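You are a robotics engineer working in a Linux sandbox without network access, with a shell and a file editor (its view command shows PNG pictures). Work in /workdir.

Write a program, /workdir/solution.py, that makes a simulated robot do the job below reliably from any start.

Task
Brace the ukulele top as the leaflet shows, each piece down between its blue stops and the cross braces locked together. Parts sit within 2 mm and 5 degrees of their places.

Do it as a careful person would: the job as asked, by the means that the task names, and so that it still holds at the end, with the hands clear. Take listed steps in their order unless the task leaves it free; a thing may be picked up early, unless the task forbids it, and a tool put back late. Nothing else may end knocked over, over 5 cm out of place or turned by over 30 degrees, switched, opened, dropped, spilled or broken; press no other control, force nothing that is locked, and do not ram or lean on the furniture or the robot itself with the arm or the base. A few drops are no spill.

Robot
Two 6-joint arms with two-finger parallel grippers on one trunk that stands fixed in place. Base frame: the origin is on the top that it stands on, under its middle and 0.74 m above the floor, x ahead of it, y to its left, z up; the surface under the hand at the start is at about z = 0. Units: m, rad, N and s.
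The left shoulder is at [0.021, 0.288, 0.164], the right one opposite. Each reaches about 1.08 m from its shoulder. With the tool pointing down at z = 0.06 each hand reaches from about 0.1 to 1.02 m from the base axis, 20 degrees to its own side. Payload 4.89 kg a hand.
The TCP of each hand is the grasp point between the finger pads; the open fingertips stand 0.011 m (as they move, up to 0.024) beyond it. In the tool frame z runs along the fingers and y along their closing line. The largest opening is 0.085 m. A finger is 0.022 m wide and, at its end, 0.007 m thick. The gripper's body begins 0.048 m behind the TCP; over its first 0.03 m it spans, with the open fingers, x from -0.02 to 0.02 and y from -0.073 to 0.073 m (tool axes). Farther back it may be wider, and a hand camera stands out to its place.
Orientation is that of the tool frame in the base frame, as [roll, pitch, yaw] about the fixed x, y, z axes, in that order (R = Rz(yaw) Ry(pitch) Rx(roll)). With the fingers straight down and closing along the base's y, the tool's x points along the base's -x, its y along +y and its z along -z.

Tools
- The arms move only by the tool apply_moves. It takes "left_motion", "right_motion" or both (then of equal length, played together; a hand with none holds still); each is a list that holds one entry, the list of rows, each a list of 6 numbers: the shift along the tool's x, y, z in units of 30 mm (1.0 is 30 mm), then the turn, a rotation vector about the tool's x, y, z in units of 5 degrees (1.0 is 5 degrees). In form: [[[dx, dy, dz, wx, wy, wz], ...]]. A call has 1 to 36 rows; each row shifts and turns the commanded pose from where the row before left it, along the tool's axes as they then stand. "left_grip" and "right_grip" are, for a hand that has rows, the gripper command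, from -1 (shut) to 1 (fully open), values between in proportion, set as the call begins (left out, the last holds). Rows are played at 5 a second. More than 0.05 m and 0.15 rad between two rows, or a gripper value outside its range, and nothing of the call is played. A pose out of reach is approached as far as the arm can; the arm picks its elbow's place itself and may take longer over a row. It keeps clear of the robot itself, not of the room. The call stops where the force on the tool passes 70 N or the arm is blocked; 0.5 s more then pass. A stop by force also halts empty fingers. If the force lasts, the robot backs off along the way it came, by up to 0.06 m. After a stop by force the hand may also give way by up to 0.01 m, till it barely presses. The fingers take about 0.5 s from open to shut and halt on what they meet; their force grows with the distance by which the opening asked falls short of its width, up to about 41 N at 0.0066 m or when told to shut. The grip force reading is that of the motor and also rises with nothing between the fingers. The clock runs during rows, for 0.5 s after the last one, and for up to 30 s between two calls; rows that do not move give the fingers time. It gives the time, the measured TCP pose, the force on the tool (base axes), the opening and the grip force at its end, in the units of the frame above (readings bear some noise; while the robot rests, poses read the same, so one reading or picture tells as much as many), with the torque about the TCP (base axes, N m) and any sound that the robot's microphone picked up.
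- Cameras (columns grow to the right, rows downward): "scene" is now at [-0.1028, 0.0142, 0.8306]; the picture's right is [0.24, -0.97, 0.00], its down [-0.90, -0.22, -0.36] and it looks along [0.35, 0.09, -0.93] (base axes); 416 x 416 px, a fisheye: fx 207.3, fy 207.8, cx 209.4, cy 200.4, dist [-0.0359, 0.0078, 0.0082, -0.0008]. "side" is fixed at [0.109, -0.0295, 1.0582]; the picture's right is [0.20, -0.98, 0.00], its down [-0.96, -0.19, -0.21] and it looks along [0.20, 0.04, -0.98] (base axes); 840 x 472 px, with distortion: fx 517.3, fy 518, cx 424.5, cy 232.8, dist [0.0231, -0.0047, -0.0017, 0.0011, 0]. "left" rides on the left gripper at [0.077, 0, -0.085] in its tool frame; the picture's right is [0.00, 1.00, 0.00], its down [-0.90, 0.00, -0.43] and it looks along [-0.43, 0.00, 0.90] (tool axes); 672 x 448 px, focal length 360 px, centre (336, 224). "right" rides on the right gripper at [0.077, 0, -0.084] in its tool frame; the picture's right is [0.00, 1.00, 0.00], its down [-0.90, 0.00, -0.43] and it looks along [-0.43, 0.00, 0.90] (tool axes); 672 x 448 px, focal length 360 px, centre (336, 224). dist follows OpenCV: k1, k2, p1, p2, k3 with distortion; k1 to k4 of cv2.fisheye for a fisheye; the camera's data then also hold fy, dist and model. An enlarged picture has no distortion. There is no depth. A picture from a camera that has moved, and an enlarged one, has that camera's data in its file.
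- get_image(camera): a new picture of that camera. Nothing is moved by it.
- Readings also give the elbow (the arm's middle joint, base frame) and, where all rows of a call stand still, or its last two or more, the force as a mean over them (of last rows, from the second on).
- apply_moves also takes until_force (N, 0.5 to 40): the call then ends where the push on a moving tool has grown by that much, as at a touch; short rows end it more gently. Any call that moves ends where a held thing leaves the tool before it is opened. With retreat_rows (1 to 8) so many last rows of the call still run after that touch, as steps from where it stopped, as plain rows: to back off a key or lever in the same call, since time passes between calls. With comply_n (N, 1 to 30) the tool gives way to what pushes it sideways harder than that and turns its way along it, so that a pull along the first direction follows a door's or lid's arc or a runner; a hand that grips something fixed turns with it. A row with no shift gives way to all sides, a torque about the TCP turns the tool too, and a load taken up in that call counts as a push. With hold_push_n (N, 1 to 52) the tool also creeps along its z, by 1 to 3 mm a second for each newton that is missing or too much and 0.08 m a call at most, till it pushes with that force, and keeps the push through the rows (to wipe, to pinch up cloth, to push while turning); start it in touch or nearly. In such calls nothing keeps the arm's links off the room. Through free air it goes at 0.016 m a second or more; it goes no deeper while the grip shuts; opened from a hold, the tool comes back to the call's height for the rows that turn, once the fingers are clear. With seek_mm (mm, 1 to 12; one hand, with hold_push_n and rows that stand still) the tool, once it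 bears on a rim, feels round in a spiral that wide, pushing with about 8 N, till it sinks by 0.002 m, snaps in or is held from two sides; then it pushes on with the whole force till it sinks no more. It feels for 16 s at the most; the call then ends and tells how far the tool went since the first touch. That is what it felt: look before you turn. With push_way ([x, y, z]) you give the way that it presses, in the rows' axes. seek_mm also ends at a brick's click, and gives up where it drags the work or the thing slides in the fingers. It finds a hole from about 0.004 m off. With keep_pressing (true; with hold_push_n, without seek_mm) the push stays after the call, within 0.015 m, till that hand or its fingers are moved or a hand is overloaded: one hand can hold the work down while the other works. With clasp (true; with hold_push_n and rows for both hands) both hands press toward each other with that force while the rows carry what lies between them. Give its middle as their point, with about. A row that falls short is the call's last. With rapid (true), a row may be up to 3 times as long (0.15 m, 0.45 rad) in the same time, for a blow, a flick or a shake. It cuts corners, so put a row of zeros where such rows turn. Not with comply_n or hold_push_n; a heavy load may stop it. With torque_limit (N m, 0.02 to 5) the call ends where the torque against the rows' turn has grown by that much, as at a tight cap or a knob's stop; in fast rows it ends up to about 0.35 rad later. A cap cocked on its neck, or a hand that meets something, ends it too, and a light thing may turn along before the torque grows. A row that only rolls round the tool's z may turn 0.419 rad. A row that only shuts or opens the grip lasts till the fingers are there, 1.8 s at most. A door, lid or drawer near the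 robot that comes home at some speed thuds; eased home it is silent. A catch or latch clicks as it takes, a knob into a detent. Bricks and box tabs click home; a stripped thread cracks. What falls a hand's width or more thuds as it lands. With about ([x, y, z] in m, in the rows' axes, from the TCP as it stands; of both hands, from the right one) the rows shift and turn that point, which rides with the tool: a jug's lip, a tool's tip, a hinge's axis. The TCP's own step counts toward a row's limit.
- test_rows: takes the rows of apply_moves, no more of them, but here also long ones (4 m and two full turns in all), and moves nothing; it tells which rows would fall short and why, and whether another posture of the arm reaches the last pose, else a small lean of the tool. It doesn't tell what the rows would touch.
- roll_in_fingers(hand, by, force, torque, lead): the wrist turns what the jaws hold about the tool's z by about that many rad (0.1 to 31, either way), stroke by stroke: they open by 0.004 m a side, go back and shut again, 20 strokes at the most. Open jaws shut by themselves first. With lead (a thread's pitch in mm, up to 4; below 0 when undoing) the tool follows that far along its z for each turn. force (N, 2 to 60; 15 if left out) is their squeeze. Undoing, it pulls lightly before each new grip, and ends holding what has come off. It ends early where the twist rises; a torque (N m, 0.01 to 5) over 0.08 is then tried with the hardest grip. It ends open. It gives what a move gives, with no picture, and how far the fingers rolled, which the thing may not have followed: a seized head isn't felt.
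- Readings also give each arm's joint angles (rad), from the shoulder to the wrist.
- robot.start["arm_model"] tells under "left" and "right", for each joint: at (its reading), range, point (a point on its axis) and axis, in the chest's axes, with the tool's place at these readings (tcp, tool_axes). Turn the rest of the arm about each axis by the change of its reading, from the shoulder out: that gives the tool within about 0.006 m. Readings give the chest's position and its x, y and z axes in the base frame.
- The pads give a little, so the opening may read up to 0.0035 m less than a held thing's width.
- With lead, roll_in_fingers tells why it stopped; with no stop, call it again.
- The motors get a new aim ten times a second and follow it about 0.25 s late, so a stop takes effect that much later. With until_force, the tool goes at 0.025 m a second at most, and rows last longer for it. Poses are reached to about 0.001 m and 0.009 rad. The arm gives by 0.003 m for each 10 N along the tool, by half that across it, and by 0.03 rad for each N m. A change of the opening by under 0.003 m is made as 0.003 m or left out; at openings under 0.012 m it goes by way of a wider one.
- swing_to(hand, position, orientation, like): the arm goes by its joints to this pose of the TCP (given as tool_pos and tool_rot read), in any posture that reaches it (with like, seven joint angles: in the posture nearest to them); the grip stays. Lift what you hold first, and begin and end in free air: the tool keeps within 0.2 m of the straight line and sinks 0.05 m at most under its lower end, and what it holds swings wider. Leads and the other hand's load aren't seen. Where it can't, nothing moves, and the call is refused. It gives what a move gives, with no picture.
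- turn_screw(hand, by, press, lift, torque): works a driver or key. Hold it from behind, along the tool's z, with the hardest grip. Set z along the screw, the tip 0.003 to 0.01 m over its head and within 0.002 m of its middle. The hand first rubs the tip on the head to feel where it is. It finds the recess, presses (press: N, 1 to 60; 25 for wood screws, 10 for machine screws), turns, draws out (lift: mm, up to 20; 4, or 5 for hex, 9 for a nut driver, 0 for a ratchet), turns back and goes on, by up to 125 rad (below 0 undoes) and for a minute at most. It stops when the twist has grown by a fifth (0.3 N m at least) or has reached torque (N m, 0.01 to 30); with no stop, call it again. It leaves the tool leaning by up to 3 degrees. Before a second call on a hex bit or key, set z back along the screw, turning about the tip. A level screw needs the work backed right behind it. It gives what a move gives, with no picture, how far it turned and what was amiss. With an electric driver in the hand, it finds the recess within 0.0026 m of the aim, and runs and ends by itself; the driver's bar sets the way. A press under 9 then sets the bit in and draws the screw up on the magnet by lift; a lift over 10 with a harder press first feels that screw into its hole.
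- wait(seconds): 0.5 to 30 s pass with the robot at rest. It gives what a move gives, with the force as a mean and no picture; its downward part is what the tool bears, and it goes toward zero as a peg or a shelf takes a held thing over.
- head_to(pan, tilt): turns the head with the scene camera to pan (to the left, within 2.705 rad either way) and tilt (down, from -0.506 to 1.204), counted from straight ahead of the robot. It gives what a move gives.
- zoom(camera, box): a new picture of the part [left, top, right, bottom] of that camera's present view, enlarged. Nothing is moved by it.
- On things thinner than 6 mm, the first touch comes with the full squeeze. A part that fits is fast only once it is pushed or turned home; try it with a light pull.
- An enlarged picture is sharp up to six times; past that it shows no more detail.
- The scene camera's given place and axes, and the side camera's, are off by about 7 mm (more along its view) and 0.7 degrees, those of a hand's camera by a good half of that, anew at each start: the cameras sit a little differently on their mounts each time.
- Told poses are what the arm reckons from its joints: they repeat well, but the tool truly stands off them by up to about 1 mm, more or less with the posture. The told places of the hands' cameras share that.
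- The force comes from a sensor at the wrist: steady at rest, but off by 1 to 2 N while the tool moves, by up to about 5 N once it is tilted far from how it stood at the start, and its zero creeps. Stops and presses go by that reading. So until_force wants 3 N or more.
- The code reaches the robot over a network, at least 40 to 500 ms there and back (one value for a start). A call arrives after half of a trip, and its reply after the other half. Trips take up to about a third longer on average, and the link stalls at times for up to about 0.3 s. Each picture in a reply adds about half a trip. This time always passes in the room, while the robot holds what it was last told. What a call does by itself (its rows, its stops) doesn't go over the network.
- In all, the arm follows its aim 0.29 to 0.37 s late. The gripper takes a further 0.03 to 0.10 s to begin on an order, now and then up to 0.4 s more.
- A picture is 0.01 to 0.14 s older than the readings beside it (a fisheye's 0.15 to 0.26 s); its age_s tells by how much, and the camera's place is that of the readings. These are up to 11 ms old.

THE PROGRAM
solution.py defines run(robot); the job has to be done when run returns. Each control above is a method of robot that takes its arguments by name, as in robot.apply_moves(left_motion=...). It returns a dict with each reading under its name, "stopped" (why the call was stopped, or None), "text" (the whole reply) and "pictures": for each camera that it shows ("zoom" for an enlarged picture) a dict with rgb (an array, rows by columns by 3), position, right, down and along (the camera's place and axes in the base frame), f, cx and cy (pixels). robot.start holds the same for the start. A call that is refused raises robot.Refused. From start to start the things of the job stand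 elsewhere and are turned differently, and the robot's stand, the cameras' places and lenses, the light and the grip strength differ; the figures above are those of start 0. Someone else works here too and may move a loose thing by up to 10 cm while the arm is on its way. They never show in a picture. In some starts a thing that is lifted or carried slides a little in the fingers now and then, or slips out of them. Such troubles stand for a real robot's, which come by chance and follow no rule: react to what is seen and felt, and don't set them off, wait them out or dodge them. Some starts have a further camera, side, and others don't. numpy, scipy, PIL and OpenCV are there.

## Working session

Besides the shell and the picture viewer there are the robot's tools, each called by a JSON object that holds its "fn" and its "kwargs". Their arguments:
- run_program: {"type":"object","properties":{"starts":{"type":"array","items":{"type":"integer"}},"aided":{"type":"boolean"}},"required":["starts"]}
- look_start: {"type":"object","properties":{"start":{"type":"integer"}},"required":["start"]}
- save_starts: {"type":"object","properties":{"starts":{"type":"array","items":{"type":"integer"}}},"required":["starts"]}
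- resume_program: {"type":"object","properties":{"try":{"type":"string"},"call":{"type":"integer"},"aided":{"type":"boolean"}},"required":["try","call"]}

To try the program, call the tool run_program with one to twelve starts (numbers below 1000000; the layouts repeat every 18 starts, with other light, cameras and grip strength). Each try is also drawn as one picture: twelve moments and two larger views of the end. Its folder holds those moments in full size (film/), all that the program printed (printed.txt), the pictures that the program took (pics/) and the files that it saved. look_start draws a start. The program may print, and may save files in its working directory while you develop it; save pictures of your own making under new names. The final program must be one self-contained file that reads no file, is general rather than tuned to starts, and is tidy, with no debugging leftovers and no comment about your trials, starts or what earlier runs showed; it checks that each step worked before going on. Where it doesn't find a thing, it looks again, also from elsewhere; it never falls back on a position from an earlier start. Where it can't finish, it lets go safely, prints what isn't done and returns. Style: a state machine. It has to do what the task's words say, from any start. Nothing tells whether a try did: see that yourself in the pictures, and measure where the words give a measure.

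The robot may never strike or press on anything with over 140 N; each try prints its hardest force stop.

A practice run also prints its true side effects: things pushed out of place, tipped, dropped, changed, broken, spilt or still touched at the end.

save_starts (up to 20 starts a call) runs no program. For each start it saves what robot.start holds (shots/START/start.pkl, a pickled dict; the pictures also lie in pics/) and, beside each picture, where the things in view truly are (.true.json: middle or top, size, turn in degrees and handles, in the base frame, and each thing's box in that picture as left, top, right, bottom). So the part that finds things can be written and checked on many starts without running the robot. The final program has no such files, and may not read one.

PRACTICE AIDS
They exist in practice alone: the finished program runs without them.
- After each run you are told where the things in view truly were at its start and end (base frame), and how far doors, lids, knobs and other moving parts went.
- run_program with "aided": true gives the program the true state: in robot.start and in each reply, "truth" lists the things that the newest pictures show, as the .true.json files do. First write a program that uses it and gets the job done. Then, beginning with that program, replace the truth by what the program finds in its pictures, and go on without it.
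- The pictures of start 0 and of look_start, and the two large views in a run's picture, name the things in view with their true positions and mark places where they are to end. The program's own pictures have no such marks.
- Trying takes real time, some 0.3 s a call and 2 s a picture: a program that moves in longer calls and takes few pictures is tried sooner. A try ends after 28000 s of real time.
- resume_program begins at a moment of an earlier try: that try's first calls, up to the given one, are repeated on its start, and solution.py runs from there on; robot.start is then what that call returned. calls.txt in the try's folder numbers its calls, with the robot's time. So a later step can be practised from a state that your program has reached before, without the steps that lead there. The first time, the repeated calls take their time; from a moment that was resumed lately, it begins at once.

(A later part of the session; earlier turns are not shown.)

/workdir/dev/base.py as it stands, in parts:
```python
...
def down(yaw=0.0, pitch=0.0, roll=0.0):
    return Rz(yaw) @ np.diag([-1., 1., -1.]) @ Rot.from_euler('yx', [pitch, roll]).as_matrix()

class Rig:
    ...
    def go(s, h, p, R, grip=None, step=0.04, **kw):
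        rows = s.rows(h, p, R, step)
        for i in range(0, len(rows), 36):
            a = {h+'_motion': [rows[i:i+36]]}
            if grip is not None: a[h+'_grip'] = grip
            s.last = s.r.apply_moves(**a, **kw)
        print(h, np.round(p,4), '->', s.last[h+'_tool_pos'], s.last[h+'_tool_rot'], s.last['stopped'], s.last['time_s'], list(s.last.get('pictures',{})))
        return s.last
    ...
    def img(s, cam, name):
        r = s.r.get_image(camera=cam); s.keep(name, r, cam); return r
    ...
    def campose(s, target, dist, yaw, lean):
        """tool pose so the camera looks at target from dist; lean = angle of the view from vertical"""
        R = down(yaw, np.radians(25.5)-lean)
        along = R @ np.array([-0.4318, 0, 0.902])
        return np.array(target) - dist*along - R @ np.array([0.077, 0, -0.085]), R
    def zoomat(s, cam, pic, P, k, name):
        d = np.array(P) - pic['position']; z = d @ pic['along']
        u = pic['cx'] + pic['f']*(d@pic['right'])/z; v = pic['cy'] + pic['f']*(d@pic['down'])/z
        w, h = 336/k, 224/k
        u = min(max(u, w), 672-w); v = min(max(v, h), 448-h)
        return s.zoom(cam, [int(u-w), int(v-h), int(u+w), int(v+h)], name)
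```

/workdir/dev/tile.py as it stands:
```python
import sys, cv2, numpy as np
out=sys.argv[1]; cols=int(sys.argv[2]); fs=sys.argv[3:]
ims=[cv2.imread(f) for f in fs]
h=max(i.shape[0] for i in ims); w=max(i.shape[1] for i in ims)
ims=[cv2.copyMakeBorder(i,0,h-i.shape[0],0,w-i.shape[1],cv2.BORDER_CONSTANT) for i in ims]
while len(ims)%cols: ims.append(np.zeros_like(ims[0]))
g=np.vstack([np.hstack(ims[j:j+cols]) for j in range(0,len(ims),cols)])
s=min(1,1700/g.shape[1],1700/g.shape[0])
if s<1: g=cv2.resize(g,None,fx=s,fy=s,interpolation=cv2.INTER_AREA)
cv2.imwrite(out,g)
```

{"fn": "run_program", "kwargs": {"starts": [0]}}

```text
start 0: the program ran to its end; ended at 74 s after 70 calls; force stops 0; side effects: none; picture: runs/003_start0/film.png
truly, at the start (base frame, m): lower cross brace middle [0.279, -0.179, 0.008], turned -3.0 degrees; upper cross brace middle [0.25, -0.283, 0.008], turned -17.0 degrees; straight brace middle [0.514, -0.248, 0.008], turned -68.0 degrees; bridge plate middle [0.327, 0.303, 0.012], turned -84.0 degrees; ukulele neck block middle [0.226, 0.274, 0.026], turned 115.0 degrees; ukulele end block middle [0.417, 0.282, 0.029], turned -70.0 degrees; leaflet middle [0.582, 0.081, 0.133], turned -88.0 degrees; bridge plate rest middle [0.327, 0.303, 0.005], turned -84.0 degrees; wing nut middle [0.368, -0.39, 0.009], turned -54.0 degrees; wing nut middle [0.318, -0.39, 0.009], turned -66.0 degrees
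truly, at the end (base frame, m): lower cross brace middle [0.279, -0.179, 0.008], turned -3.0 degrees; upper cross brace middle [0.25, -0.283, 0.008], turned -17.0 degrees; straight brace middle [0.514, -0.248, 0.008], turned -68.0 degrees; bridge plate middle [0.327, 0.303, 0.012], turned -84.0 degrees; ukulele neck block middle [0.226, 0.274, 0.026], turned 115.0 degrees; ukulele end block middle [0.417, 0.282, 0.029], turned -70.0 degrees; wing nut middle [0.368, -0.39, 0.009], turned -54.0 degrees; wing nut middle [0.318, -0.39, 0.009], turned -66.0 degrees; wing nut middle [0.268, -0.39, 0.009], turned -78.0 degrees; bridge plate rest middle [0.327, 0.303, 0.005], turned -84.0 degrees; drilled fretboard middle [0.478, -0.62, 0.015], turned -90.0 degrees; truss rod middle [0.415, -0.62, 0.017], turned -90.0 degrees; fretboard rest middle [0.453, -0.62, 0.006], turned -90.0 degrees; scrap tray middle [0.203, 0.47, 0.015], turned -90.0 degrees; leaflet middle [0.582, 0.081, 0.133], turned -88.0 degrees; leaflet middle [0.397, 0.72, 0.133], turned -90.0 degrees
t [0.3825 0.035  0.2081] -> [0.3828, 0.0349, 0.2082] [-3.135, -0.443, 3.138] None 6.3 []
left [ 0.32   -0.0146  0.2573] -> [0.3204, -0.0149, 0.2575] [-3.142, 0.009, -1.573] None 9.8 []
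left [0.32   0.0682 0.3099] -> [0.3198, 0.0681, 0.3099] [3.141, -0.349, -1.573] None 11.2 []
left [0.32   0.0846 0.2573] -> [0.3202, 0.0852, 0.2568] [-3.135, 0.002, 1.571] None 17.1 []
left [0.32   0.0018 0.3099] -> [0.3193, 0.0015, 0.3105] [3.135, -0.346, 1.574] None 18.5 []
left [0.3561 0.035  0.152 ] -> [0.3564, 0.0348, 0.1509] [-3.136, -0.251, -3.14] None 21.9 []
left [0.3426 0.185  0.0981] -> [0.3423, 0.1853, 0.0996] [-3.141, -0.441, -3.14] None 23.6 []
left [0.2917 0.185  0.1026] -> [0.2924, 0.185, 0.1025] [-3.141, 0.15, -3.14] None 25.5 []
left [0.31   0.2117 0.1003] -> [0.3101, 0.2113, 0.1002] [3.138, 0.253, 1.565] None 29.2 []
left [0.4126 0.14   0.0981] -> [0.4129, 0.1404, 0.098] [3.14, -0.447, -3.14] None 32.9 []
left [0.3533 0.14   0.1003] -> [0.3534, 0.1399, 0.1002] [-3.141, 0.258, -3.14] None 35.1 []
left [0.38   0.1667 0.1003] -> [0.3799, 0.1669, 0.1003] [-3.141, 0.257, 1.574] None 38.6 []
left [0.4  0.35 0.32] -> [0.4001, 0.3489, 0.3209] [3.14, 0.002, 3.138] None 42.2 []
right [ 0.3  -0.2   0.27] -> [0.3, -0.1998, 0.2701] [-3.142, 0.004, 3.141] None 44.9 []
right [0.2835 0.035  0.2303] -> [0.283, 0.0354, 0.2305] [-3.138, 0.0, -3.14] None 46.9 []
right [0.3825 0.035  0.2081] -> [0.3834, 0.0343, 0.2086] [3.134, -0.442, -3.135] None 48.5 []
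right [ 0.32   -0.0146  0.2573] -> [0.3195, -0.0137, 0.2576] [-3.14, -0.001, -1.578] None 51.9 []
right [0.32   0.0682 0.3099] -> [0.3202, 0.0678, 0.3102] [3.138, -0.338, -1.569] None 53.4 []
right [0.32   0.0846 0.2573] -> [0.3198, 0.0805, 0.2695] [3.019, -0.035, 0.827] None 58.2 []
right [0.32   0.0018 0.3099] -> [0.3187, 0.0813, 0.2699] [3.019, -0.035, 0.827] None 59.3 []
right [0.3561 0.035  0.152 ] -> [0.3188, 0.0812, 0.27] [3.019, -0.035, 0.827] None 60.3 []
right [ 0.3 -0.2  0.2] -> [0.3176, 0.0807, 0.2698] [3.019, -0.035, 0.827] None 61.3 []
right [ 0.2796 -0.1871  0.1111] -> [0.3142, 0.0742, 0.2651] [3.011, -0.017, 0.827] None 62.3 []
right [ 0.2306 -0.3454  0.1362] -> [0.2462, -0.2723, 0.1573] [-3.095, 0.199, -1.395] None 66.9 []
right [ 0.2745 -0.2684  0.1206] -> [0.2467, -0.273, 0.1574] [-3.096, 0.197, -1.394] None 68.2 []
right [ 0.2807 -0.1465  0.1481] -> [0.2804, -0.1461, 0.1482] [-3.14, -0.444, -1.62] None 70.5 []
right [ 0.4308 -0.2812  0.1206] -> [0.4309, -0.2822, 0.1211] [3.141, 0.454, -2.764] None 73.7 []
```

```bash
cd /workdir/runs/003_start0; python3 ../../dev/tile.py ../../view/a.png 2 stopz?.png;  python3 ../../dev/tile.py ../../view/b.png 2 brz0.png brzz0.png brz1.png brz3.png brzz3.png brz4.png; python3 -c "
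import pickle
for n in ['cal_right_10','cal_right_11','cal_right_12']:
    d=pickle.load(open(n+'.pkl','rb')); print(d['read']['text']); print()
"
```

```text
time_s: 53.4
left_tool_pos: [0.4001, 0.349, 0.3208]
left_tool_rot: [3.138, 0.0, 3.138]
left_wrist_force: [0.1, -0.3, -0.5]
left_ft_torque: [0.04, 0.02, 0.0]
left_grip_width: 0.0851
left_grip_force: 0.0
left_joint angles: [-0.187, -0.414, 0.0, 1.96, 1.548, 1.574, -0.19]
left_elbow: [-0.1069, 0.3811, 0.5532]
right_tool_pos: [0.3202, 0.0678, 0.3102]
right_tool_rot: [3.138, -0.338, -1.569]
right_wrist_force: [-0.7, -1.8, 1.2]
right_ft_torque: [0.31, -0.07, 0.03]
right_grip_width: 0.0851
right_grip_force: 0.1
right_joint angles: [0.923, 0.293, 0.0, 1.292, 1.309, 1.77, -0.62]
right_elbow: [0.1279, -0.3179, 0.5711]
right joints allow a turn about the tool's z of: [3.665, -2.443]
chest position: [0.0001, 0.0, 0.164]
chest axes: [[1.0, 0.0001, 0.0], [-0.0001, 1.0, 0.0], [0.0, 0.0, 1.0]]
head pan, tilt: [0.243, 1.199]

time_s: 58.2
left_tool_pos: [0.4001, 0.349, 0.3208]
left_tool_rot: [3.138, 0.0, 3.138]
left_wrist_force: [0.1, -0.2, -0.4]
left_ft_torque: [0.02, 0.02, 0.0]
left_grip_width: 0.0851
left_grip_force: 0.0
left_joint angles: [-0.187, -0.415, 0.0, 1.96, 1.548, 1.574, -0.192]
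left_elbow: [-0.1069, 0.3811, 0.5532]
right_tool_pos: [0.3198, 0.0805, 0.2695]
right_tool_rot: [3.019, -0.035, 0.827]
right_wrist_force: [-0.1, -0.4, 0.9]
right_ft_torque: [0.05, 0.02, 0.02]
right_grip_width: 0.0851
right_grip_force: 0.0
right_joint angles: [0.906, 0.152, 0.0, 1.616, 1.792, 1.695, -3.061]
right_elbow: [0.0941, -0.365, 0.5842]
right hand out of reach, approached as far as the arm can: row 20 (row 20: joint 6 at its end (1 is at the shoulder); short by 0.002 m and 0.122 rad)
right joints allow a turn about the tool's z of: [6.109, 0.0]
chest position: [0.0001, 0.0, 0.164]
chest axes: [[1.0, 0.0, 0.0], [0.0, 1.0, 0.0], [0.0, 0.0, 1.0]]
head pan, tilt: [0.243, 1.199]

time_s: 59.3
left_tool_pos: [0.4001, 0.349, 0.3208]
left_tool_rot: [3.138, 0.0, 3.138]
left_wrist_force: [0.1, -0.4, -0.4]
left_ft_torque: [0.05, 0.02, 0.0]
left_grip_width: 0.0851
left_grip_force: 0.1
left_joint angles: [-0.187, -0.415, 0.0, 1.96, 1.548, 1.574, -0.192]
left_elbow: [-0.1069, 0.3811, 0.5532]
right_tool_pos: [0.3187, 0.0813, 0.2699]
right_tool_rot: [3.019, -0.035, 0.827]
right_wrist_force: [-0.2, -0.8, 0.7]
right_ft_torque: [0.12, -0.01, 0.02]
right_grip_width: 0.0851
right_grip_force: 0.0
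right_joint angles: [0.909, 0.152, 0.0, 1.616, 1.792, 1.695, -3.06]
right_elbow: [0.0941, -0.365, 0.5842]
right hand out of reach, approached as far as the arm can: row 1 (row 1: joint 6 at its end (1 is at the shoulder); short by 0.012 m and 0.122 rad)
right joints allow a turn about the tool's z of: [6.109, 0.0]
chest position: [0.0001, 0.0, 0.164]
chest axes: [[1.0, 0.0, 0.0], [0.0, 1.0, 0.0], [0.0, 0.0, 1.0]]
head pan, tilt: [0.243, 1.199]
```

View /workdir/view/a.png

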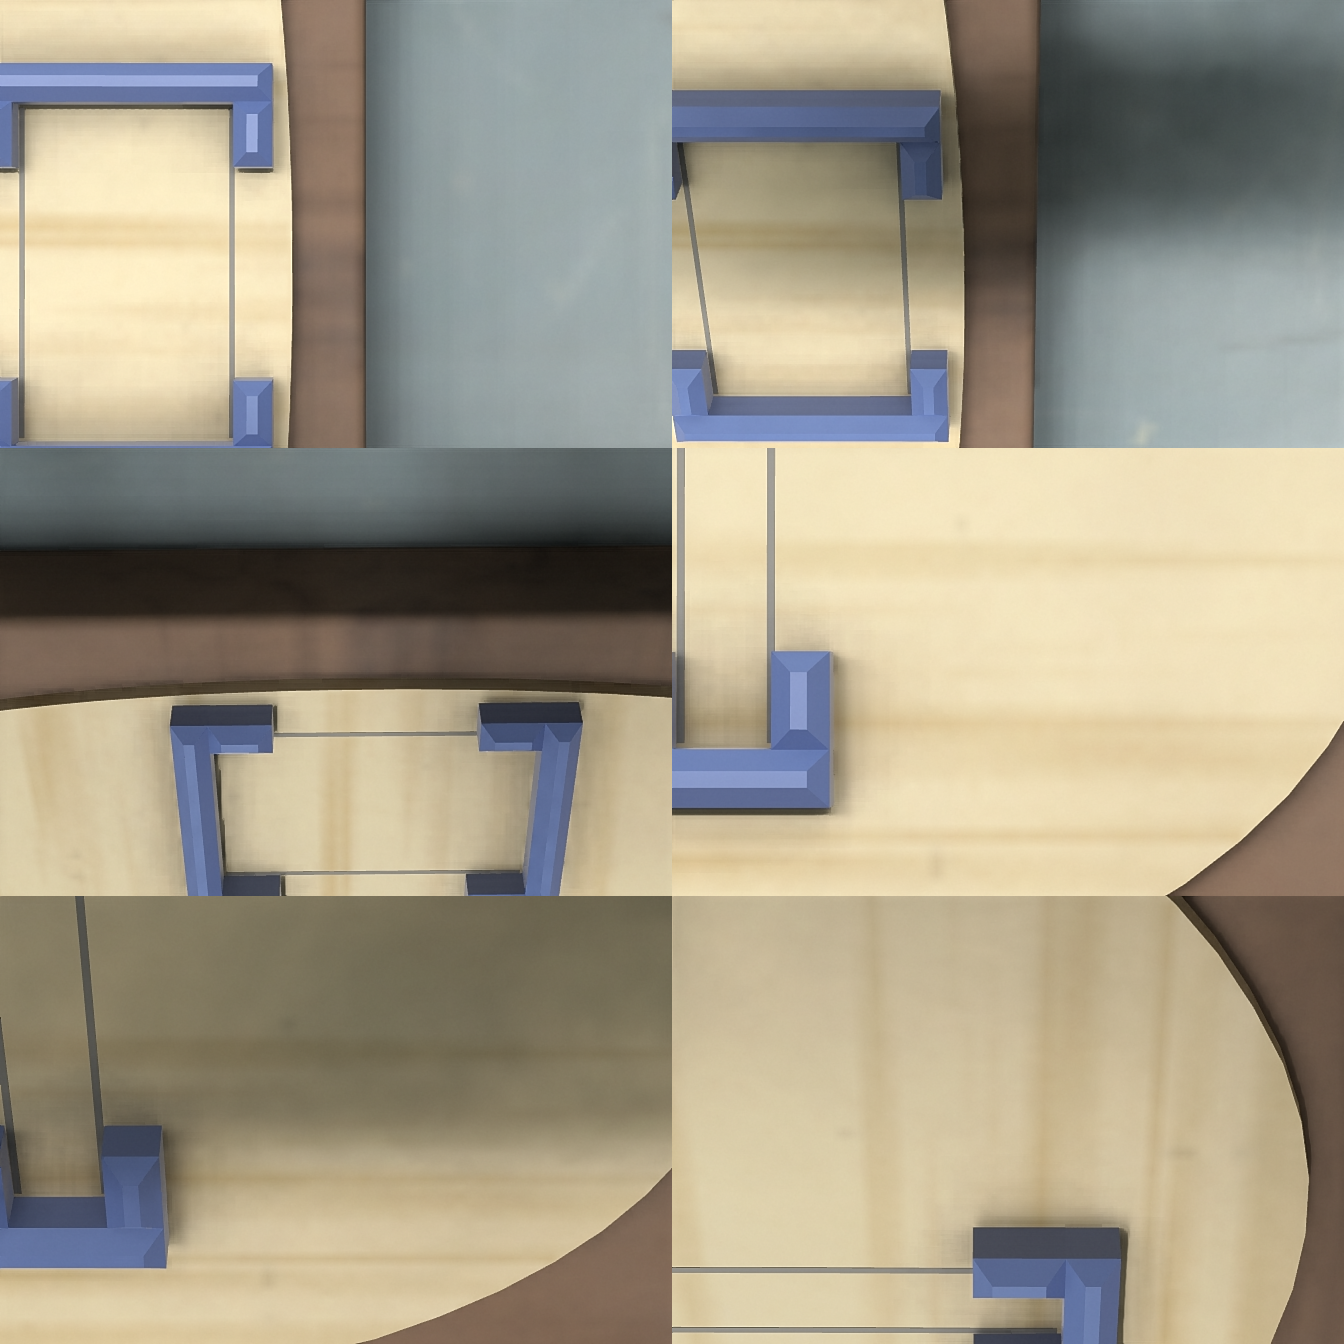

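View /workdir/view/b.png

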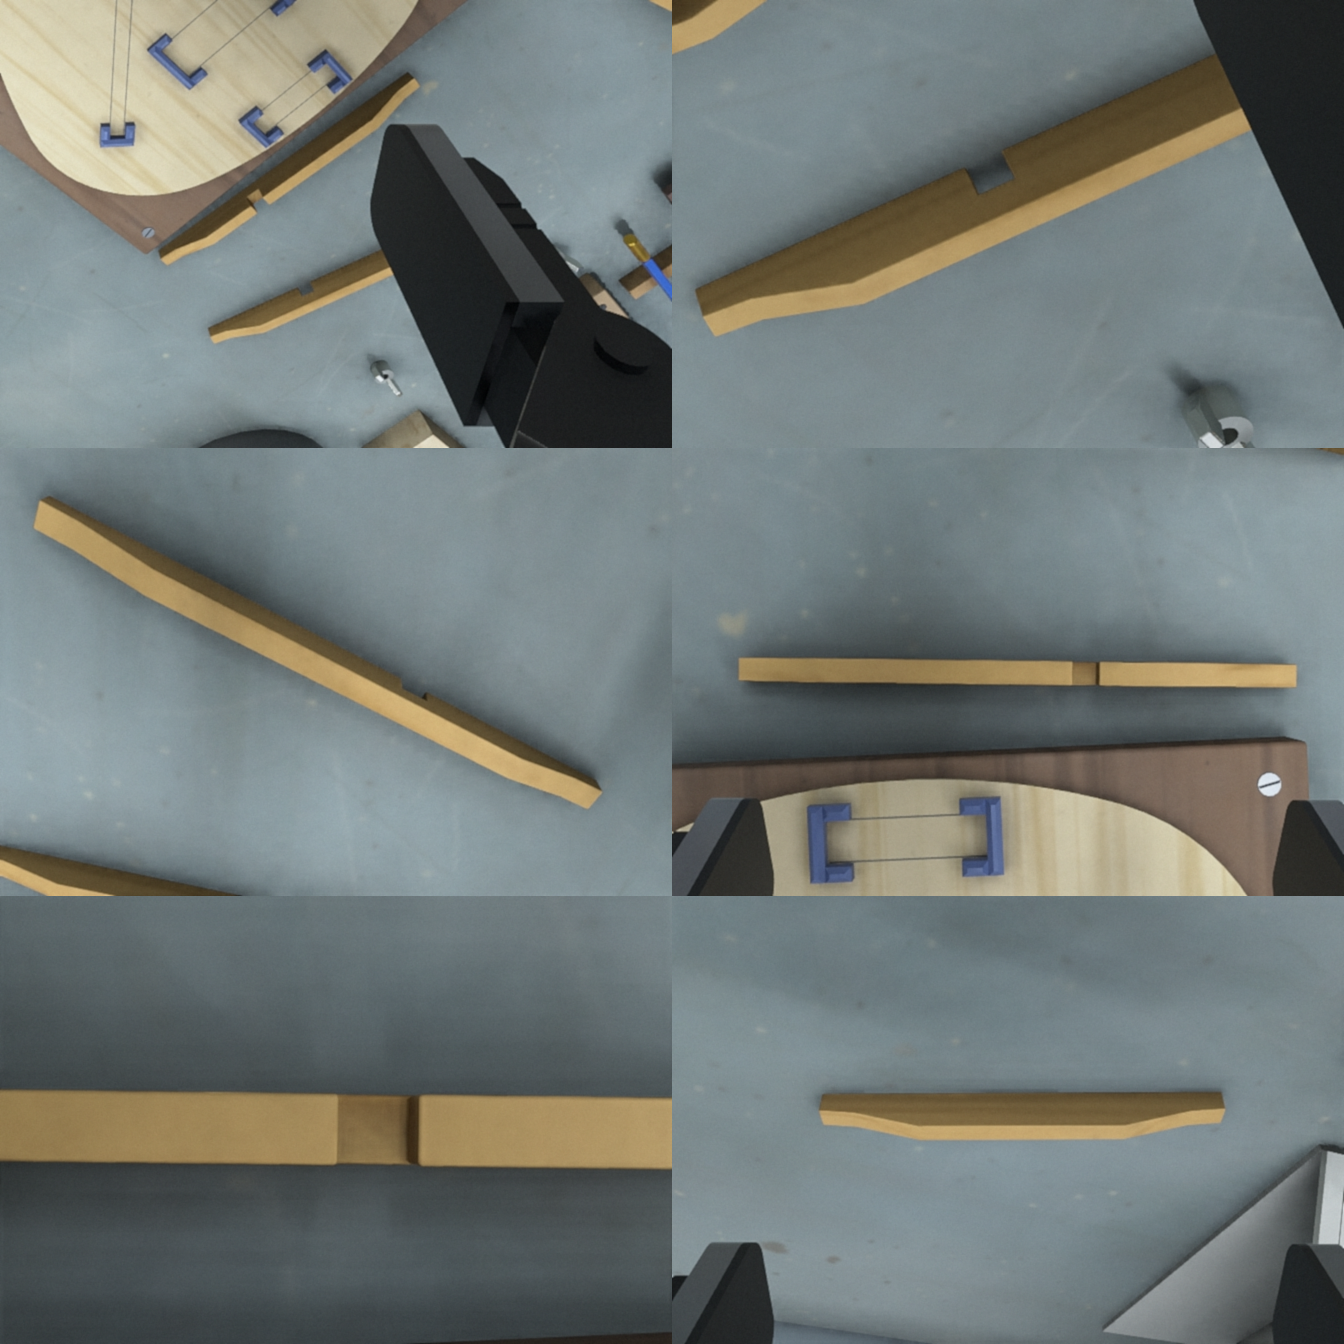

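```bash
cd /workdir; cat > dev/t1.py <<'E'
import pickle, numpy as np, cv2, glob
from scipy.spatial.transform import Rotation as Rot
def load(n): return pickle.load(open(n,'rb'))
def proj(pic,P):
    d=P-pic['position']; z=d@pic['along']
    return np.stack([pic['cx']+pic['f']*(d@pic['right'])/z, pic['cy']+pic['f']*(d@pic['down'])/z],-1)
for f in sorted(glob.glob('runs/003_start0/cal_*.pkl')):
    d=load(f); pic=d['pic']; h='left' if 'left' in f else 'right'
    p=np.array(d['read'][h+'_tool_pos']); R=Rot.from_euler('xyz',d['read'][h+'_tool_rot']).as_matrix()
    C=np.stack([pic['right'],pic['down'],pic['along']],1)
    print(f[-14:], np.round(R.T@(pic['position']-p)*1000,2), np.round(Rot.from_matrix(R.T@C).as_euler('xyz',degrees=True),3), pic['f'], pic['age_s'])
    if 'left' in f or int(f.split('_')[-1][:-4])<11:
        rgb=pic['rgb'].astype(np.float32); m=((rgb[...,2]-rgb[...,0])>35).astype(np.uint8)
d=load('runs/003_start0/cal_left_1.pkl'); pic=d['pic']
xs=np.arange(0.46,0.18,-0.0004); ys=np.arange(0.22,-0.18,-0.0004)
G=np.stack(list(np.meshgrid(xs,ys,indexing='ij'))+[np.full((len(xs),len(ys)),0.018)],-1)
uv=proj(pic,G).astype(np.float32)
im=cv2.remap(pic['rgb'],uv[...,0],uv[...,1],cv2.INTER_CUBIC)
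cv2.imwrite('view/a.png',im[...,::-1])
r=im.astype(np.float32); m=((r[...,2]-r[...,0])>45).astype(np.uint8)
n,l,st,ce=cv2.connectedComponentsWithStats(m)
for i in range(1,n):
    if st[i,4]>200: print(st[i,4], np.round([0.46-0.0004*ce[i,1],0.22-0.0004*ce[i,0]],4))
E
python3 dev/t1.py
```

```text
cal_left_0.pkl [ 77.06  -0.12 -84.61] [-2.5542e+01 -6.7000e-02  9.0057e+01] 359.7 0.034
cal_left_1.pkl [ 76.93  -0.28 -84.7 ] [-2.5469e+01  6.0000e-03  9.0006e+01] 359.7 0.023
cal_left_2.pkl [ 77.04   0.16 -84.8 ] [-25.493  -0.099  90.059] 359.7 0.041
cal_left_3.pkl [ 77.16   0.25 -84.83] [-25.551  -0.11   89.995] 359.7 0.029
cal_left_4.pkl [ 76.53  -0.14 -84.55] [-2.5428e+01  5.0000e-02  9.0055e+01] 359.7 0.046
cal_left_5.pkl [ 76.65  -0.   -84.94] [-2.5489e+01  1.6000e-02  9.0013e+01] 359.7 0.034
cal_left_6.pkl [ 77.06  -0.19 -84.72] [-2.5605e+01  2.9000e-02  8.9991e+01] 359.7 0.029
l_right_10.pkl [ 75.78  -0.82 -83.82] [-2.5422e+01  1.0000e-02  9.0078e+01] 359.7 0.053
l_right_11.pkl [ 7.756e+01  7.000e-02 -8.396e+01] [-2.5472e+01 -1.7000e-02  9.0033e+01] 359.7 0.043
l_right_12.pkl [ 7.754e+01  2.000e-02 -8.356e+01] [-2.5476e+01  1.6000e-02  9.0066e+01] 359.7 0.03
l_right_13.pkl [ 7.761e+01 -6.000e-02 -8.347e+01] [-2.5474e+01  6.0000e-03  9.0075e+01] 359.7 0.04
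al_right_7.pkl [ 76.4    0.42 -83.8 ] [-2.5555e+01  5.1000e-02  9.0057e+01] 359.7 0.044
al_right_8.pkl [ 75.88   0.45 -83.9 ] [-2.5584e+01  1.4000e-02  9.0059e+01] 359.7 0.033
al_right_9.pkl [ 76.38  -0.88 -83.52] [-2.5475e+01 -4.1000e-02  9.0032e+01] 359.7 0.052
705 [ 0.4017 -0.0736]
746 [0.3864 0.1148]
708 [0.3687 0.0645]
968 [ 0.3491 -0.0628]
928 [ 0.3424 -0.132 ]
1137 [0.3391 0.1569]
1099 [0.2932 0.1574]
984 [ 0.2894 -0.1313]
999 [ 0.2831 -0.063 ]
683 [0.2633 0.0644]
727 [0.2459 0.1142]
765 [ 0.2302 -0.0737]
```

View /workdir/view/a.png

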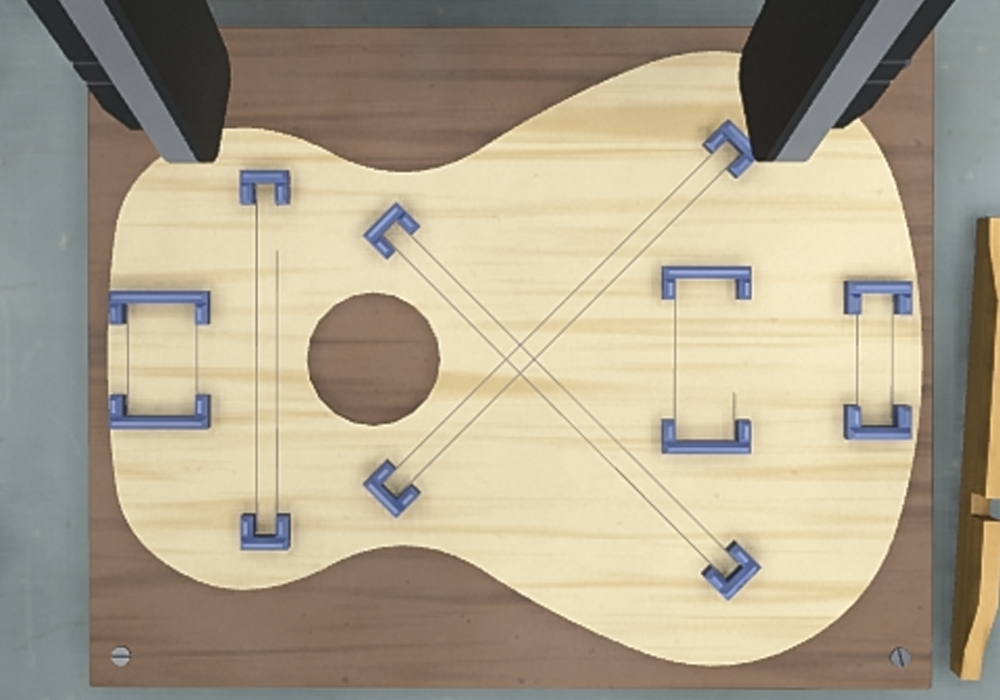

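{"fn": "save_starts", "kwargs": {"starts": [18,19,20,21,22,23,36,37,38,39,40,41,1000,1001,1002,1003,5004,5005,70006,70007]}}

```text
shots/18: start.pkl, pics/000_scene.true.json, pics/000_right.true.json, pics/000_left.true.json, pics/000_side.true.json
shots/19: start.pkl, pics/000_scene.true.json, pics/000_right.true.json, pics/000_left.true.json, pics/000_side.true.json
shots/20: start.pkl, pics/000_scene.true.json, pics/000_right.true.json, pics/000_left.true.json, pics/000_side.true.json
shots/21: start.pkl, pics/000_scene.true.json, pics/000_right.true.json, pics/000_left.true.json, pics/000_side.true.json
shots/22: start.pkl, pics/000_scene.true.json, pics/000_right.true.json, pics/000_left.true.json, pics/000_side.true.json
shots/23: start.pkl, pics/000_scene.true.json, pics/000_right.true.json, pics/000_left.true.json, pics/000_side.true.json
shots/36: start.pkl, pics/000_scene.true.json, pics/000_right.true.json, pics/000_left.true.json, pics/000_side.true.json
shots/37: start.pkl, pics/000_scene.true.json, pics/000_right.true.json, pics/000_left.true.json, pics/000_side.true.json
shots/38: start.pkl, pics/000_scene.true.json, pics/000_right.true.json, pics/000_left.true.json, pics/000_side.true.json
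shots/39: start.pkl, pics/000_scene.true.json, pics/000_right.true.json, pics/000_left.true.json, pics/000_side.true.json
shots/40: start.pkl, pics/000_scene.true.json, pics/000_right.true.json, pics/000_left.true.json, pics/000_side.true.json
shots/41: start.pkl, pics/000_scene.true.json, pics/000_right.true.json, pics/000_left.true.json, pics/000_side.true.json
shots/1000: start.pkl, pics/000_scene.true.json, pics/000_right.true.json, pics/000_left.true.json, pics/000_side.true.json
shots/1001: start.pkl, pics/000_scene.true.json, pics/000_right.true.json, pics/000_left.true.json, pics/000_side.true.json
shots/1002: start.pkl, pics/000_scene.true.json, pics/000_right.true.json, pics/000_left.true.json, pics/000_side.true.json
shots/1003: start.pkl, pics/000_scene.true.json, pics/000_right.true.json, pics/000_left.true.json, pics/000_side.true.json
shots/5004: start.pkl, pics/000_scene.true.json, pics/000_right.true.json, pics/000_left.true.json, pics/000_side.true.json
shots/5005: start.pkl, pics/000_scene.true.json, pics/000_right.true.json, pics/000_left.true.json, pics/000_side.true.json
shots/70006: start.pkl, pics/000_scene.true.json, pics/000_right.true.json, pics/000_left.true.json, pics/000_side.true.json
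shots/70007: start.pkl, pics/000_scene.true.json, pics/000_right.true.json, pics/000_left.true.json, pics/000_side.true.json
```

```bash
cd /workdir; cat > /tmp/a.py <<'E'
import pickle, json, glob, numpy as np, os
for i in sorted(int(x) for x in os.listdir('shots')):
    if i<18 and i>1: continue
    s=pickle.load(open(f'shots/{i}/start.pkl','rb'))
    T={}
    for f in glob.glob(f'shots/{i}/pics/*.true.json'):
        for k,t in enumerate(json.load(open(f))['things']):
            T[t['name']]=t
    print(i,i%18, 'side' in s['pictures'], s['left_tool_pos'], s['pictures']['left']['f'],s['pictures']['right']['f'],s['pictures']['left']['rgb'].shape, [(T[n]['centre'][:2],T[n]['yaw']) for n in ('upper cross brace','bridge plate')])
E
python3 /tmp/a.py
cat dev/base.py > solution.py; cat >> solution.py <<'E'

def run(robot):
    g = Rig(robot)
    def show(tag, r, h='left'):
        print(tag, r['time_s'], r[h+'_tool_pos'], r[h+'_tool_rot'], r[h+'_wrist_force'], r[h+'_grip_width'], r[h+'_grip_force'], r['stopped'])
    g.go('left', [0.40,0.30,0.32], down())
    g.go('left', [0.30,0.10,0.15], down())
    for i in range(4): show('wait', robot.wait(seconds=0.5))
    for rep in range(2):
        for s in (1,-1):
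            show('move', robot.apply_moves(left_motion=[[[0,s*1.0,0,0,0,0]]*4]))
            for i in range(3): show('  wait', robot.wait(seconds=0.5))
    for rep in range(1):
        for s in (1,-1):
            show('ease', robot.apply_moves(left_motion=[[[0,s*a,0,0,0,0] for a in (0.3,0.8,1.2,1.0,0.5,0.2,0,0)]]))
            for i in range(2): show('  wait', robot.wait(seconds=0.5))
    for ax in range(3):
        for i in range(4):
            row=[0]*6; row[ax]=(0.3/30)*(1 if i<2 else -1)
            show(f'tiny{ax}', robot.apply_moves(left_motion=[[row,[0]*6]]))
    for ax in range(3,6):
        for i in range(4):
            row=[0]*6; row[ax]=(0.15/5)*(1 if i<2 else -1)
            show(f'tiny{ax}', robot.apply_moves(left_motion=[[row,[0]*6]]))
    g.last = robot.wait(seconds=0.5)
    # gripper seen from the other hand
    g.go('left', [0.33,0.10,0.15], down(-np.pi/2))
    g.go('right', [0.33,-0.25,0.3], down(np.pi/2))
    p,R = g.campose([0.33,0.10,0.18], 0.36, np.pi/2, 1.3)
    g.go('right', p, R)
    g.last = robot.wait(seconds=1)
    for k,gr in enumerate([1,0.5,0,-0.3,-0.6,-0.8,-1]):
        g.last = robot.apply_moves(left_motion=[[[0]*6]*4], left_grip=gr); show(f'grip{gr}', g.last)
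        r = g.img('right', f'grip{k}')
        g.zoomat('right', r['pictures']['right'], [0.33,0.10,0.185], 2.5, f'gripz{k}')
        g.img('left', f'own{k}')
    g.go('left', [0.33,0.10,0.15], down(0), grip=-0.6)
    g.last = robot.wait(seconds=1)
    r = g.img('right', f'grip9')
    g.zoomat('right', r['pictures']['right'], [0.31,0.10,0.2], 2, f'gripz9')
E
```

```text
0 0 True [0.5435, 0.1394, 0.3023] 359.7 359.7 (448, 672, 3) [([0.25, -0.283], -17.0), ([0.327, 0.303], -84.0)]
1 1 True [0.5491, 0.2577, 0.3117] 359.7 359.7 (448, 672, 3) [([0.332, -0.168], 10.0), ([0.353, 0.387], -73.0)]
18 0 True [0.5498, 0.1127, 0.3178] 359.7 359.7 (448, 672, 3) [([0.25, -0.283], -17.0), ([0.327, 0.303], -84.0)]
19 1 True [0.6437, 0.3642, 0.2643] 359.7 359.7 (448, 672, 3) [([0.332, -0.167], 10.0), ([0.353, 0.388], -73.0)]
20 2 True [0.5279, 0.5002, 0.3506] 359.7 359.7 (448, 672, 3) [([0.256, -0.165], -17.0), ([0.38, 0.383], -108.0)]
21 3 True [0.6662, 0.3032, 0.2475] 359.7 359.7 (448, 672, 3) [([0.334, -0.24], -159.0), ([0.373, 0.319], -78.0)]
22 4 True [0.5517, 0.2792, 0.2492] 359.7 359.7 (448, 672, 3) [([0.287, -0.204], 1.0), ([0.314, 0.307], -103.0)]
23 5 True [0.5432, 0.1408, 0.3494] 359.7 359.7 (448, 672, 3) [([0.377, -0.242], -24.0), ([0.389, 0.313], -74.0)]
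36 0 True [0.5849, 0.1972, 0.3526] 359.7 359.7 (448, 672, 3) [([0.25, -0.283], -17.0), ([0.327, 0.303], -84.0)]
37 1 True [0.4817, 0.2881, 0.3462] 359.7 359.7 (448, 672, 3) [([0.332, -0.167], 10.0), ([0.353, 0.388], -73.0)]
38 2 True [0.5638, 0.3808, 0.3401] 359.7 359.7 (448, 672, 3) [([0.256, -0.165], -17.0), ([0.38, 0.383], -108.0)]
39 3 True [0.5358, 0.1659, 0.3273] 359.7 359.7 (448, 672, 3) [([0.334, -0.24], -159.0), ([0.373, 0.319], -78.0)]
40 4 True [0.61, 0.3145, 0.3308] 359.7 359.7 (448, 672, 3) [([0.287, -0.204], 1.0), ([0.314, 0.307], -103.0)]
41 5 True [0.5128, 0.2288, 0.2954] 359.7 359.7 (448, 672, 3) [([0.377, -0.242], -24.0), ([0.389, 0.313], -74.0)]
1000 10 True [0.4994, 0.4099, 0.2599] 359.7 359.7 (448, 672, 3) [([0.327, -0.193], -29.0), ([0.27, 0.36], -92.0)]
1001 11 True [0.5201, 0.2109, 0.2585] 359.7 359.7 (448, 672, 3) [([0.357, -0.214], 11.0), ([0.33, 0.309], -61.0)]
1002 12 True [0.6337, 0.3253, 0.3351] 359.7 359.7 (448, 672, 3) [([0.273, -0.198], 1.0), ([0.343, 0.333], -79.0)]
1003 13 True [0.641, 0.2164, 0.2934] 359.7 359.7 (448, 672, 3) [([0.326, -0.222], 15.0), ([0.333, 0.334], -122.0)]
5004 0 True [0.5947, 0.1419, 0.2528] 359.7 359.7 (448, 672, 3) [([0.25, -0.283], -17.0), ([0.327, 0.303], -84.0)]
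5005 1 True [0.475, 0.2982, 0.3259] 359.7 359.7 (448, 672, 3) [([0.332, -0.168], 10.0), ([0.353, 0.387], -73.0)]
70006 4 True [0.6177, 0.2925, 0.2442] 359.7 359.7 (448, 672, 3) [([0.287, -0.204], 1.0), ([0.314, 0.307], -103.0)]
70007 5 True [0.5261, 0.1951, 0.3393] 359.7 359.7 (448, 672, 3) [([0.377, -0.242], -25.0), ([0.39, 0.313], -74.0)]
```

{"fn": "run_program", "kwargs": {"starts": [0]}}

```text
start 0: the program ran to its end; ended at 94 s after 89 calls; force stops 0; side effects: none; picture: runs/005_start0/film.png
truly, at the start (base frame, m): lower cross brace middle [0.279, -0.179, 0.008], turned -3.0 degrees; upper cross brace middle [0.25, -0.283, 0.008], turned -17.0 degrees; straight brace middle [0.514, -0.248, 0.008], turned -68.0 degrees; bridge plate middle [0.327, 0.303, 0.012], turned -84.0 degrees; ukulele neck block middle [0.226, 0.274, 0.026], turned 115.0 degrees; ukulele end block middle [0.417, 0.282, 0.029], turned -70.0 degrees; leaflet middle [0.582, 0.081, 0.133], turned -88.0 degrees; bridge plate rest middle [0.327, 0.303, 0.005], turned -84.0 degrees; wing nut middle [0.368, -0.39, 0.009], turned -54.0 degrees; wing nut middle [0.318, -0.39, 0.009], turned -66.0 degrees
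truly, at the end (base frame, m): lower cross brace middle [0.279, -0.179, 0.008], turned -3.0 degrees; upper cross brace middle [0.25, -0.283, 0.008], turned -17.0 degrees; straight brace middle [0.514, -0.248, 0.008], turned -68.0 degrees; bridge plate middle [0.327, 0.303, 0.012], turned -84.0 degrees; ukulele neck block middle [0.226, 0.274, 0.026], turned 115.0 degrees; ukulele end block middle [0.417, 0.282, 0.029], turned -70.0 degrees; bridge plate rest middle [0.327, 0.303, 0.005], turned -84.0 degrees; leaflet middle [0.582, 0.081, 0.133], turned -88.0 degrees; wing nut middle [0.318, -0.39, 0.009], turned -66.0 degrees; wing nut middle [0.368, -0.39, 0.009], turned -54.0 degrees; wing nut middle [0.268, -0.39, 0.009], turned -78.0 degrees; scrap tray middle [0.203, 0.47, 0.015], turned -90.0 degrees
851 0.1 None
tiny2 46.4 [0.2995, 0.1014, 0.1498] [3.136, -0.002, -3.141] [-0.1, 0.6, 0.1] 0.0851 0.0 None
tiny2 47.5 [0.2994, 0.1012, 0.1488] [3.136, -0.002, -3.141] [0.1, 0.3, 0.2] 0.0851 0.1 None
tiny2 48.7 [0.2994, 0.1012, 0.1488] [3.136, -0.002, -3.141] [-0.1, 0.6, 0.2] 0.0851 0.1 None
tiny2 49.8 [0.2993, 0.1013, 0.1499] [3.136, -0.002, -3.141] [0.0, 0.2, 0.2] 0.0851 0.0 None
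tiny3 50.9 [0.2993, 0.1013, 0.1499] [3.136, -0.002, -3.141] [0.0, 0.2, -0.1] 0.0851 0.0 None
tiny3 52.1 [0.2993, 0.1013, 0.1499] [-3.138, 0.0, -3.142] [0.1, 0.5, 0.1] 0.0851 0.0 None
tiny3 53.2 [0.2993, 0.1014, 0.1499] [-3.138, 0.0, -3.142] [0.2, 0.4, 0.1] 0.0851 0.1 None
tiny3 54.3 [0.2993, 0.1013, 0.1498] [3.137, -0.001, -3.142] [0.0, 0.3, 0.2] 0.0851 0.0 None
tiny4 55.5 [0.2993, 0.1013, 0.1498] [3.137, -0.001, -3.142] [0.1, 0.3, 0.1] 0.0851 0.1 None
tiny4 56.6 [0.2994, 0.1012, 0.1498] [3.14, -0.011, -3.142] [-0.1, 0.2, 0.1] 0.0851 0.1 None
tiny4 57.7 [0.2994, 0.1013, 0.1498] [3.138, -0.011, -3.142] [0.1, 0.2, 0.1] 0.0851 0.0 None
tiny4 58.8 [0.2993, 0.1013, 0.1498] [3.137, -0.002, -3.141] [0.1, 0.4, 0.0] 0.0851 0.0 None
tiny5 60.0 [0.2993, 0.1013, 0.1498] [3.137, -0.002, -3.141] [0.0, 0.1, -0.1] 0.0851 0.1 None
tiny5 61.1 [0.2993, 0.1012, 0.1498] [3.136, -0.002, 3.133] [-0.1, 0.3, 0.1] 0.0851 0.0 None
tiny5 62.2 [0.2993, 0.1013, 0.1497] [3.136, -0.002, -3.142] [0.0, 0.3, 0.3] 0.0851 0.1 None
tiny5 63.3 [0.2993, 0.1013, 0.1497] [3.136, -0.002, -3.142] [0.0, 0.5, 0.1] 0.0851 0.1 None
left [0.33 0.1  0.15] -> [0.3302, 0.0997, 0.1494] [-3.14, 0.002, 1.572] None 67.7 []
right [ 0.33 -0.25  0.3 ] -> [0.3301, -0.2502, 0.2993] [-3.141, 0.002, -1.571] None 71.2 []
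right [ 0.33   -0.1324  0.2781] -> [0.3304, -0.1328, 0.2784] [-3.138, 0.851, -1.569] None 73.3 []
grip1 76.4 [0.3302, 0.0996, 0.1494] [-3.141, 0.002, 1.572] [-0.4, 0.4, 0.1] 0.0851 0.0 None
grip0.5 78.4 [0.3302, 0.0997, 0.1495] [-3.141, 0.002, 1.572] [-0.5, 0.3, 0.1] 0.0644 0.2 None
grip0 80.5 [0.3302, 0.0996, 0.1494] [-3.141, 0.002, 1.572] [-0.5, 0.4, -0.1] 0.0423 0.0 None
grip-0.3 82.5 [0.3302, 0.0996, 0.1494] [-3.141, 0.002, 1.572] [-0.7, 0.2, 0.0] 0.0304 0.0 None
grip-0.6 84.6 [0.3302, 0.0996, 0.1493] [-3.141, 0.002, 1.572] [-0.4, 0.3, 0.2] 0.0173 0.0 None
grip-0.8 86.6 [0.3302, 0.0996, 0.1493] [-3.141, 0.002, 1.572] [-0.4, 0.4, 0.0] 0.0087 0.1 None
grip-1 88.7 [0.3302, 0.0996, 0.1493] [-3.141, 0.002, 1.572] [-0.6, 0.4, 0.2] 0.0 32.9 None
left [0.33 0.1  0.15] -> [0.3301, 0.0997, 0.1511] [3.14, 0.002, -3.142] None 92.4 []
```

```bash
cd /workdir/runs/005_start0; head -50 printed.txt | cut -c1-90; python3 ../../dev/tile.py ../../view/a.png 2 gripz0.png gripz3.png gripz6.png gripz9.png own4.png own6.png
```

```text
left [0.4  0.3  0.32] -> [0.4001, 0.2997, 0.32] [-3.138, 0.003, 3.141] None 2.0 []
left [0.3  0.1  0.15] -> [0.2992, 0.101, 0.1497] [3.138, 0.0, 3.141] None 4.3 []
wait 5.3 [0.2995, 0.1011, 0.1498] [3.142, 0.0, 3.141] [0.1, 0.6, 0.2] 0.0851 0.0 None
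wait 6.4 [0.2995, 0.1011, 0.1498] [3.142, 0.0, 3.141] [0.1, 0.4, 0.0] 0.0851 0.1 None
wait 7.5 [0.2995, 0.1011, 0.1498] [3.142, 0.0, 3.141] [0.0, 0.3, 0.1] 0.0851 0.1 None
wait 8.5 [0.2995, 0.1011, 0.1498] [3.142, 0.0, 3.141] [0.0, 0.5, 0.1] 0.0851 0.0 None
move 10.1 [0.2995, 0.2208, 0.1498] [3.14, -0.002, 3.141] [0.0, -0.4, 0.2] 0.0851 0.1 None
  wait 11.1 [0.2997, 0.2206, 0.1499] [3.136, -0.002, 3.141] [-0.1, -0.6, 0.4] 0.0851 0.2 N
  wait 12.2 [0.2997, 0.2206, 0.1499] [3.136, -0.002, 3.141] [0.0, -0.4, 0.3] 0.0851 0.0 No
  wait 13.2 [0.2997, 0.2206, 0.1499] [3.136, -0.002, 3.141] [-0.3, -0.6, -0.1] 0.0851 0.0 
move 14.8 [0.2997, 0.101, 0.1496] [3.133, -0.002, -3.142] [-0.1, 0.5, 0.2] 0.0851 0.0 None
  wait 15.8 [0.2998, 0.1012, 0.1497] [3.136, -0.002, -3.142] [0.0, 0.7, 0.0] 0.0851 0.0 No
  wait 16.9 [0.2998, 0.1012, 0.1497] [3.136, -0.002, -3.142] [-0.2, 0.6, 0.3] 0.0851 0.1 N
  wait 17.9 [0.2998, 0.1012, 0.1497] [3.136, -0.002, -3.142] [0.0, 0.5, 0.2] 0.0851 0.0 No
move 19.5 [0.2991, 0.2214, 0.1501] [3.14, -0.002, -3.141] [-0.1, 0.1, -0.2] 0.0851 0.1 Non
  wait 20.5 [0.2993, 0.2213, 0.1502] [3.136, -0.002, -3.141] [0.0, -0.1, -0.2] 0.0851 0.0 
  wait 21.6 [0.2993, 0.2213, 0.1503] [3.136, -0.002, -3.141] [0.0, -0.3, -0.1] 0.0851 0.1 
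  wait 22.6 [0.2993, 0.2213, 0.1503] [3.136, -0.002, -3.141] [0.2, -0.2, -0.4] 0.0851 0.1 
move 24.2 [0.2991, 0.1006, 0.1499] [3.133, -0.001, 3.142] [-0.1, 0.3, -0.5] 0.0851 0.0 Non
  wait 25.2 [0.2992, 0.1008, 0.1501] [3.136, -0.002, -3.141] [-0.3, 0.6, -0.3] 0.0851 0.0 
  wait 26.3 [0.2992, 0.1008, 0.15] [3.136, -0.002, -3.141] [-0.1, 0.4, -0.4] 0.0851 0.1 No
  wait 27.4 [0.2992, 0.1008, 0.1501] [3.136, -0.002, -3.141] [0.1, 0.2, -0.3] 0.0851 0.0 N
ease 29.7 [0.2995, 0.2211, 0.1502] [3.136, -0.002, -3.141] [-0.2, -0.2, -0.3] 0.0851 0.1 N
  wait 30.8 [0.2995, 0.221, 0.1502] [3.136, -0.002, -3.141] [0.1, -0.2, -0.3] 0.0851 0.0 N
  wait 31.8 [0.2995, 0.221, 0.1502] [3.136, -0.002, -3.141] [-0.1, -0.1, -0.2] 0.0851 0.2 
ease 34.1 [0.2995, 0.1013, 0.1499] [3.136, -0.002, -3.141] [-0.3, 0.5, 0.1] 0.0851 0.3 Non
  wait 35.2 [0.2995, 0.1014, 0.1498] [3.136, -0.002, -3.141] [-0.1, 0.5, 0.0] 0.0851 0.1 N
  wait 36.2 [0.2995, 0.1014, 0.1498] [3.136, -0.002, -3.141] [-0.1, 0.6, 0.0] 0.0851 0.1 N
tiny0 37.4 [0.2995, 0.1014, 0.1498] [3.136, -0.002, -3.141] [-0.1, 0.7, 0.1] 0.0851 0.1 No
tiny0 38.5 [0.2995, 0.1014, 0.1498] [3.136, -0.002, -3.141] [0.0, 0.5, -0.2] 0.0851 0.0 No
tiny0 39.6 [0.2995, 0.1014, 0.1498] [3.136, -0.002, -3.141] [0.0, 0.5, -0.2] 0.0851 0.0 No
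tiny0 40.8 [0.2995, 0.1014, 0.1498] [3.136, -0.002, -3.141] [0.0, 0.5, 0.0] 0.0851 0.1 Non
tiny1 41.9 [0.2995, 0.1014, 0.1498] [3.136, -0.002, -3.141] [-0.2, 0.8, 0.1] 0.0851 0.0 No
tiny1 43.0 [0.2995, 0.1014, 0.1498] [3.136, -0.002, -3.141] [-0.2, 0.5, 0.1] 0.0851 0.0 No
tiny1 44.2 [0.2995, 0.1014, 0.1498] [3.136, -0.002, -3.141] [-0.1, 0.4, 0.2] 0.0851 0.0 No
tiny1 45.3 [0.2995, 0.1014, 0.1498] [3.136, -0.002, -3.141] [-0.1, 0.6, 0.0] 0.0851 0.1 No
tiny2 46.4 [0.2995, 0.1014, 0.1498] [3.136, -0.002, -3.141] [-0.1, 0.6, 0.1] 0.0851 0.0 No
tiny2 47.5 [0.2994, 0.1012, 0.1488] [3.136, -0.002, -3.141] [0.1, 0.3, 0.2] 0.0851 0.1 Non
tiny2 48.7 [0.2994, 0.1012, 0.1488] [3.136, -0.002, -3.141] [-0.1, 0.6, 0.2] 0.0851 0.1 No
tiny2 49.8 [0.2993, 0.1013, 0.1499] [3.136, -0.002, -3.141] [0.0, 0.2, 0.2] 0.0851 0.0 Non
tiny3 50.9 [0.2993, 0.1013, 0.1499] [3.136, -0.002, -3.141] [0.0, 0.2, -0.1] 0.0851 0.0 No
tiny3 52.1 [0.2993, 0.1013, 0.1499] [-3.138, 0.0, -3.142] [0.1, 0.5, 0.1] 0.0851 0.0 None
tiny3 53.2 [0.2993, 0.1014, 0.1499] [-3.138, 0.0, -3.142] [0.2, 0.4, 0.1] 0.0851 0.1 None
tiny3 54.3 [0.2993, 0.1013, 0.1498] [3.137, -0.001, -3.142] [0.0, 0.3, 0.2] 0.0851 0.0 Non
tiny4 55.5 [0.2993, 0.1013, 0.1498] [3.137, -0.001, -3.142] [0.1, 0.3, 0.1] 0.0851 0.1 Non
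tiny4 56.6 [0.2994, 0.1012, 0.1498] [3.14, -0.011, -3.142] [-0.1, 0.2, 0.1] 0.0851 0.1 Non
tiny4 57.7 [0.2994, 0.1013, 0.1498] [3.138, -0.011, -3.142] [0.1, 0.2, 0.1] 0.0851 0.0 Non
tiny4 58.8 [0.2993, 0.1013, 0.1498] [3.137, -0.002, -3.141] [0.1, 0.4, 0.0] 0.0851 0.0 Non
tiny5 60.0 [0.2993, 0.1013, 0.1498] [3.137, -0.002, -3.141] [0.0, 0.1, -0.1] 0.0851 0.1 No
tiny5 61.1 [0.2993, 0.1012, 0.1498] [3.136, -0.002, 3.133] [-0.1, 0.3, 0.1] 0.0851 0.0 Non
```

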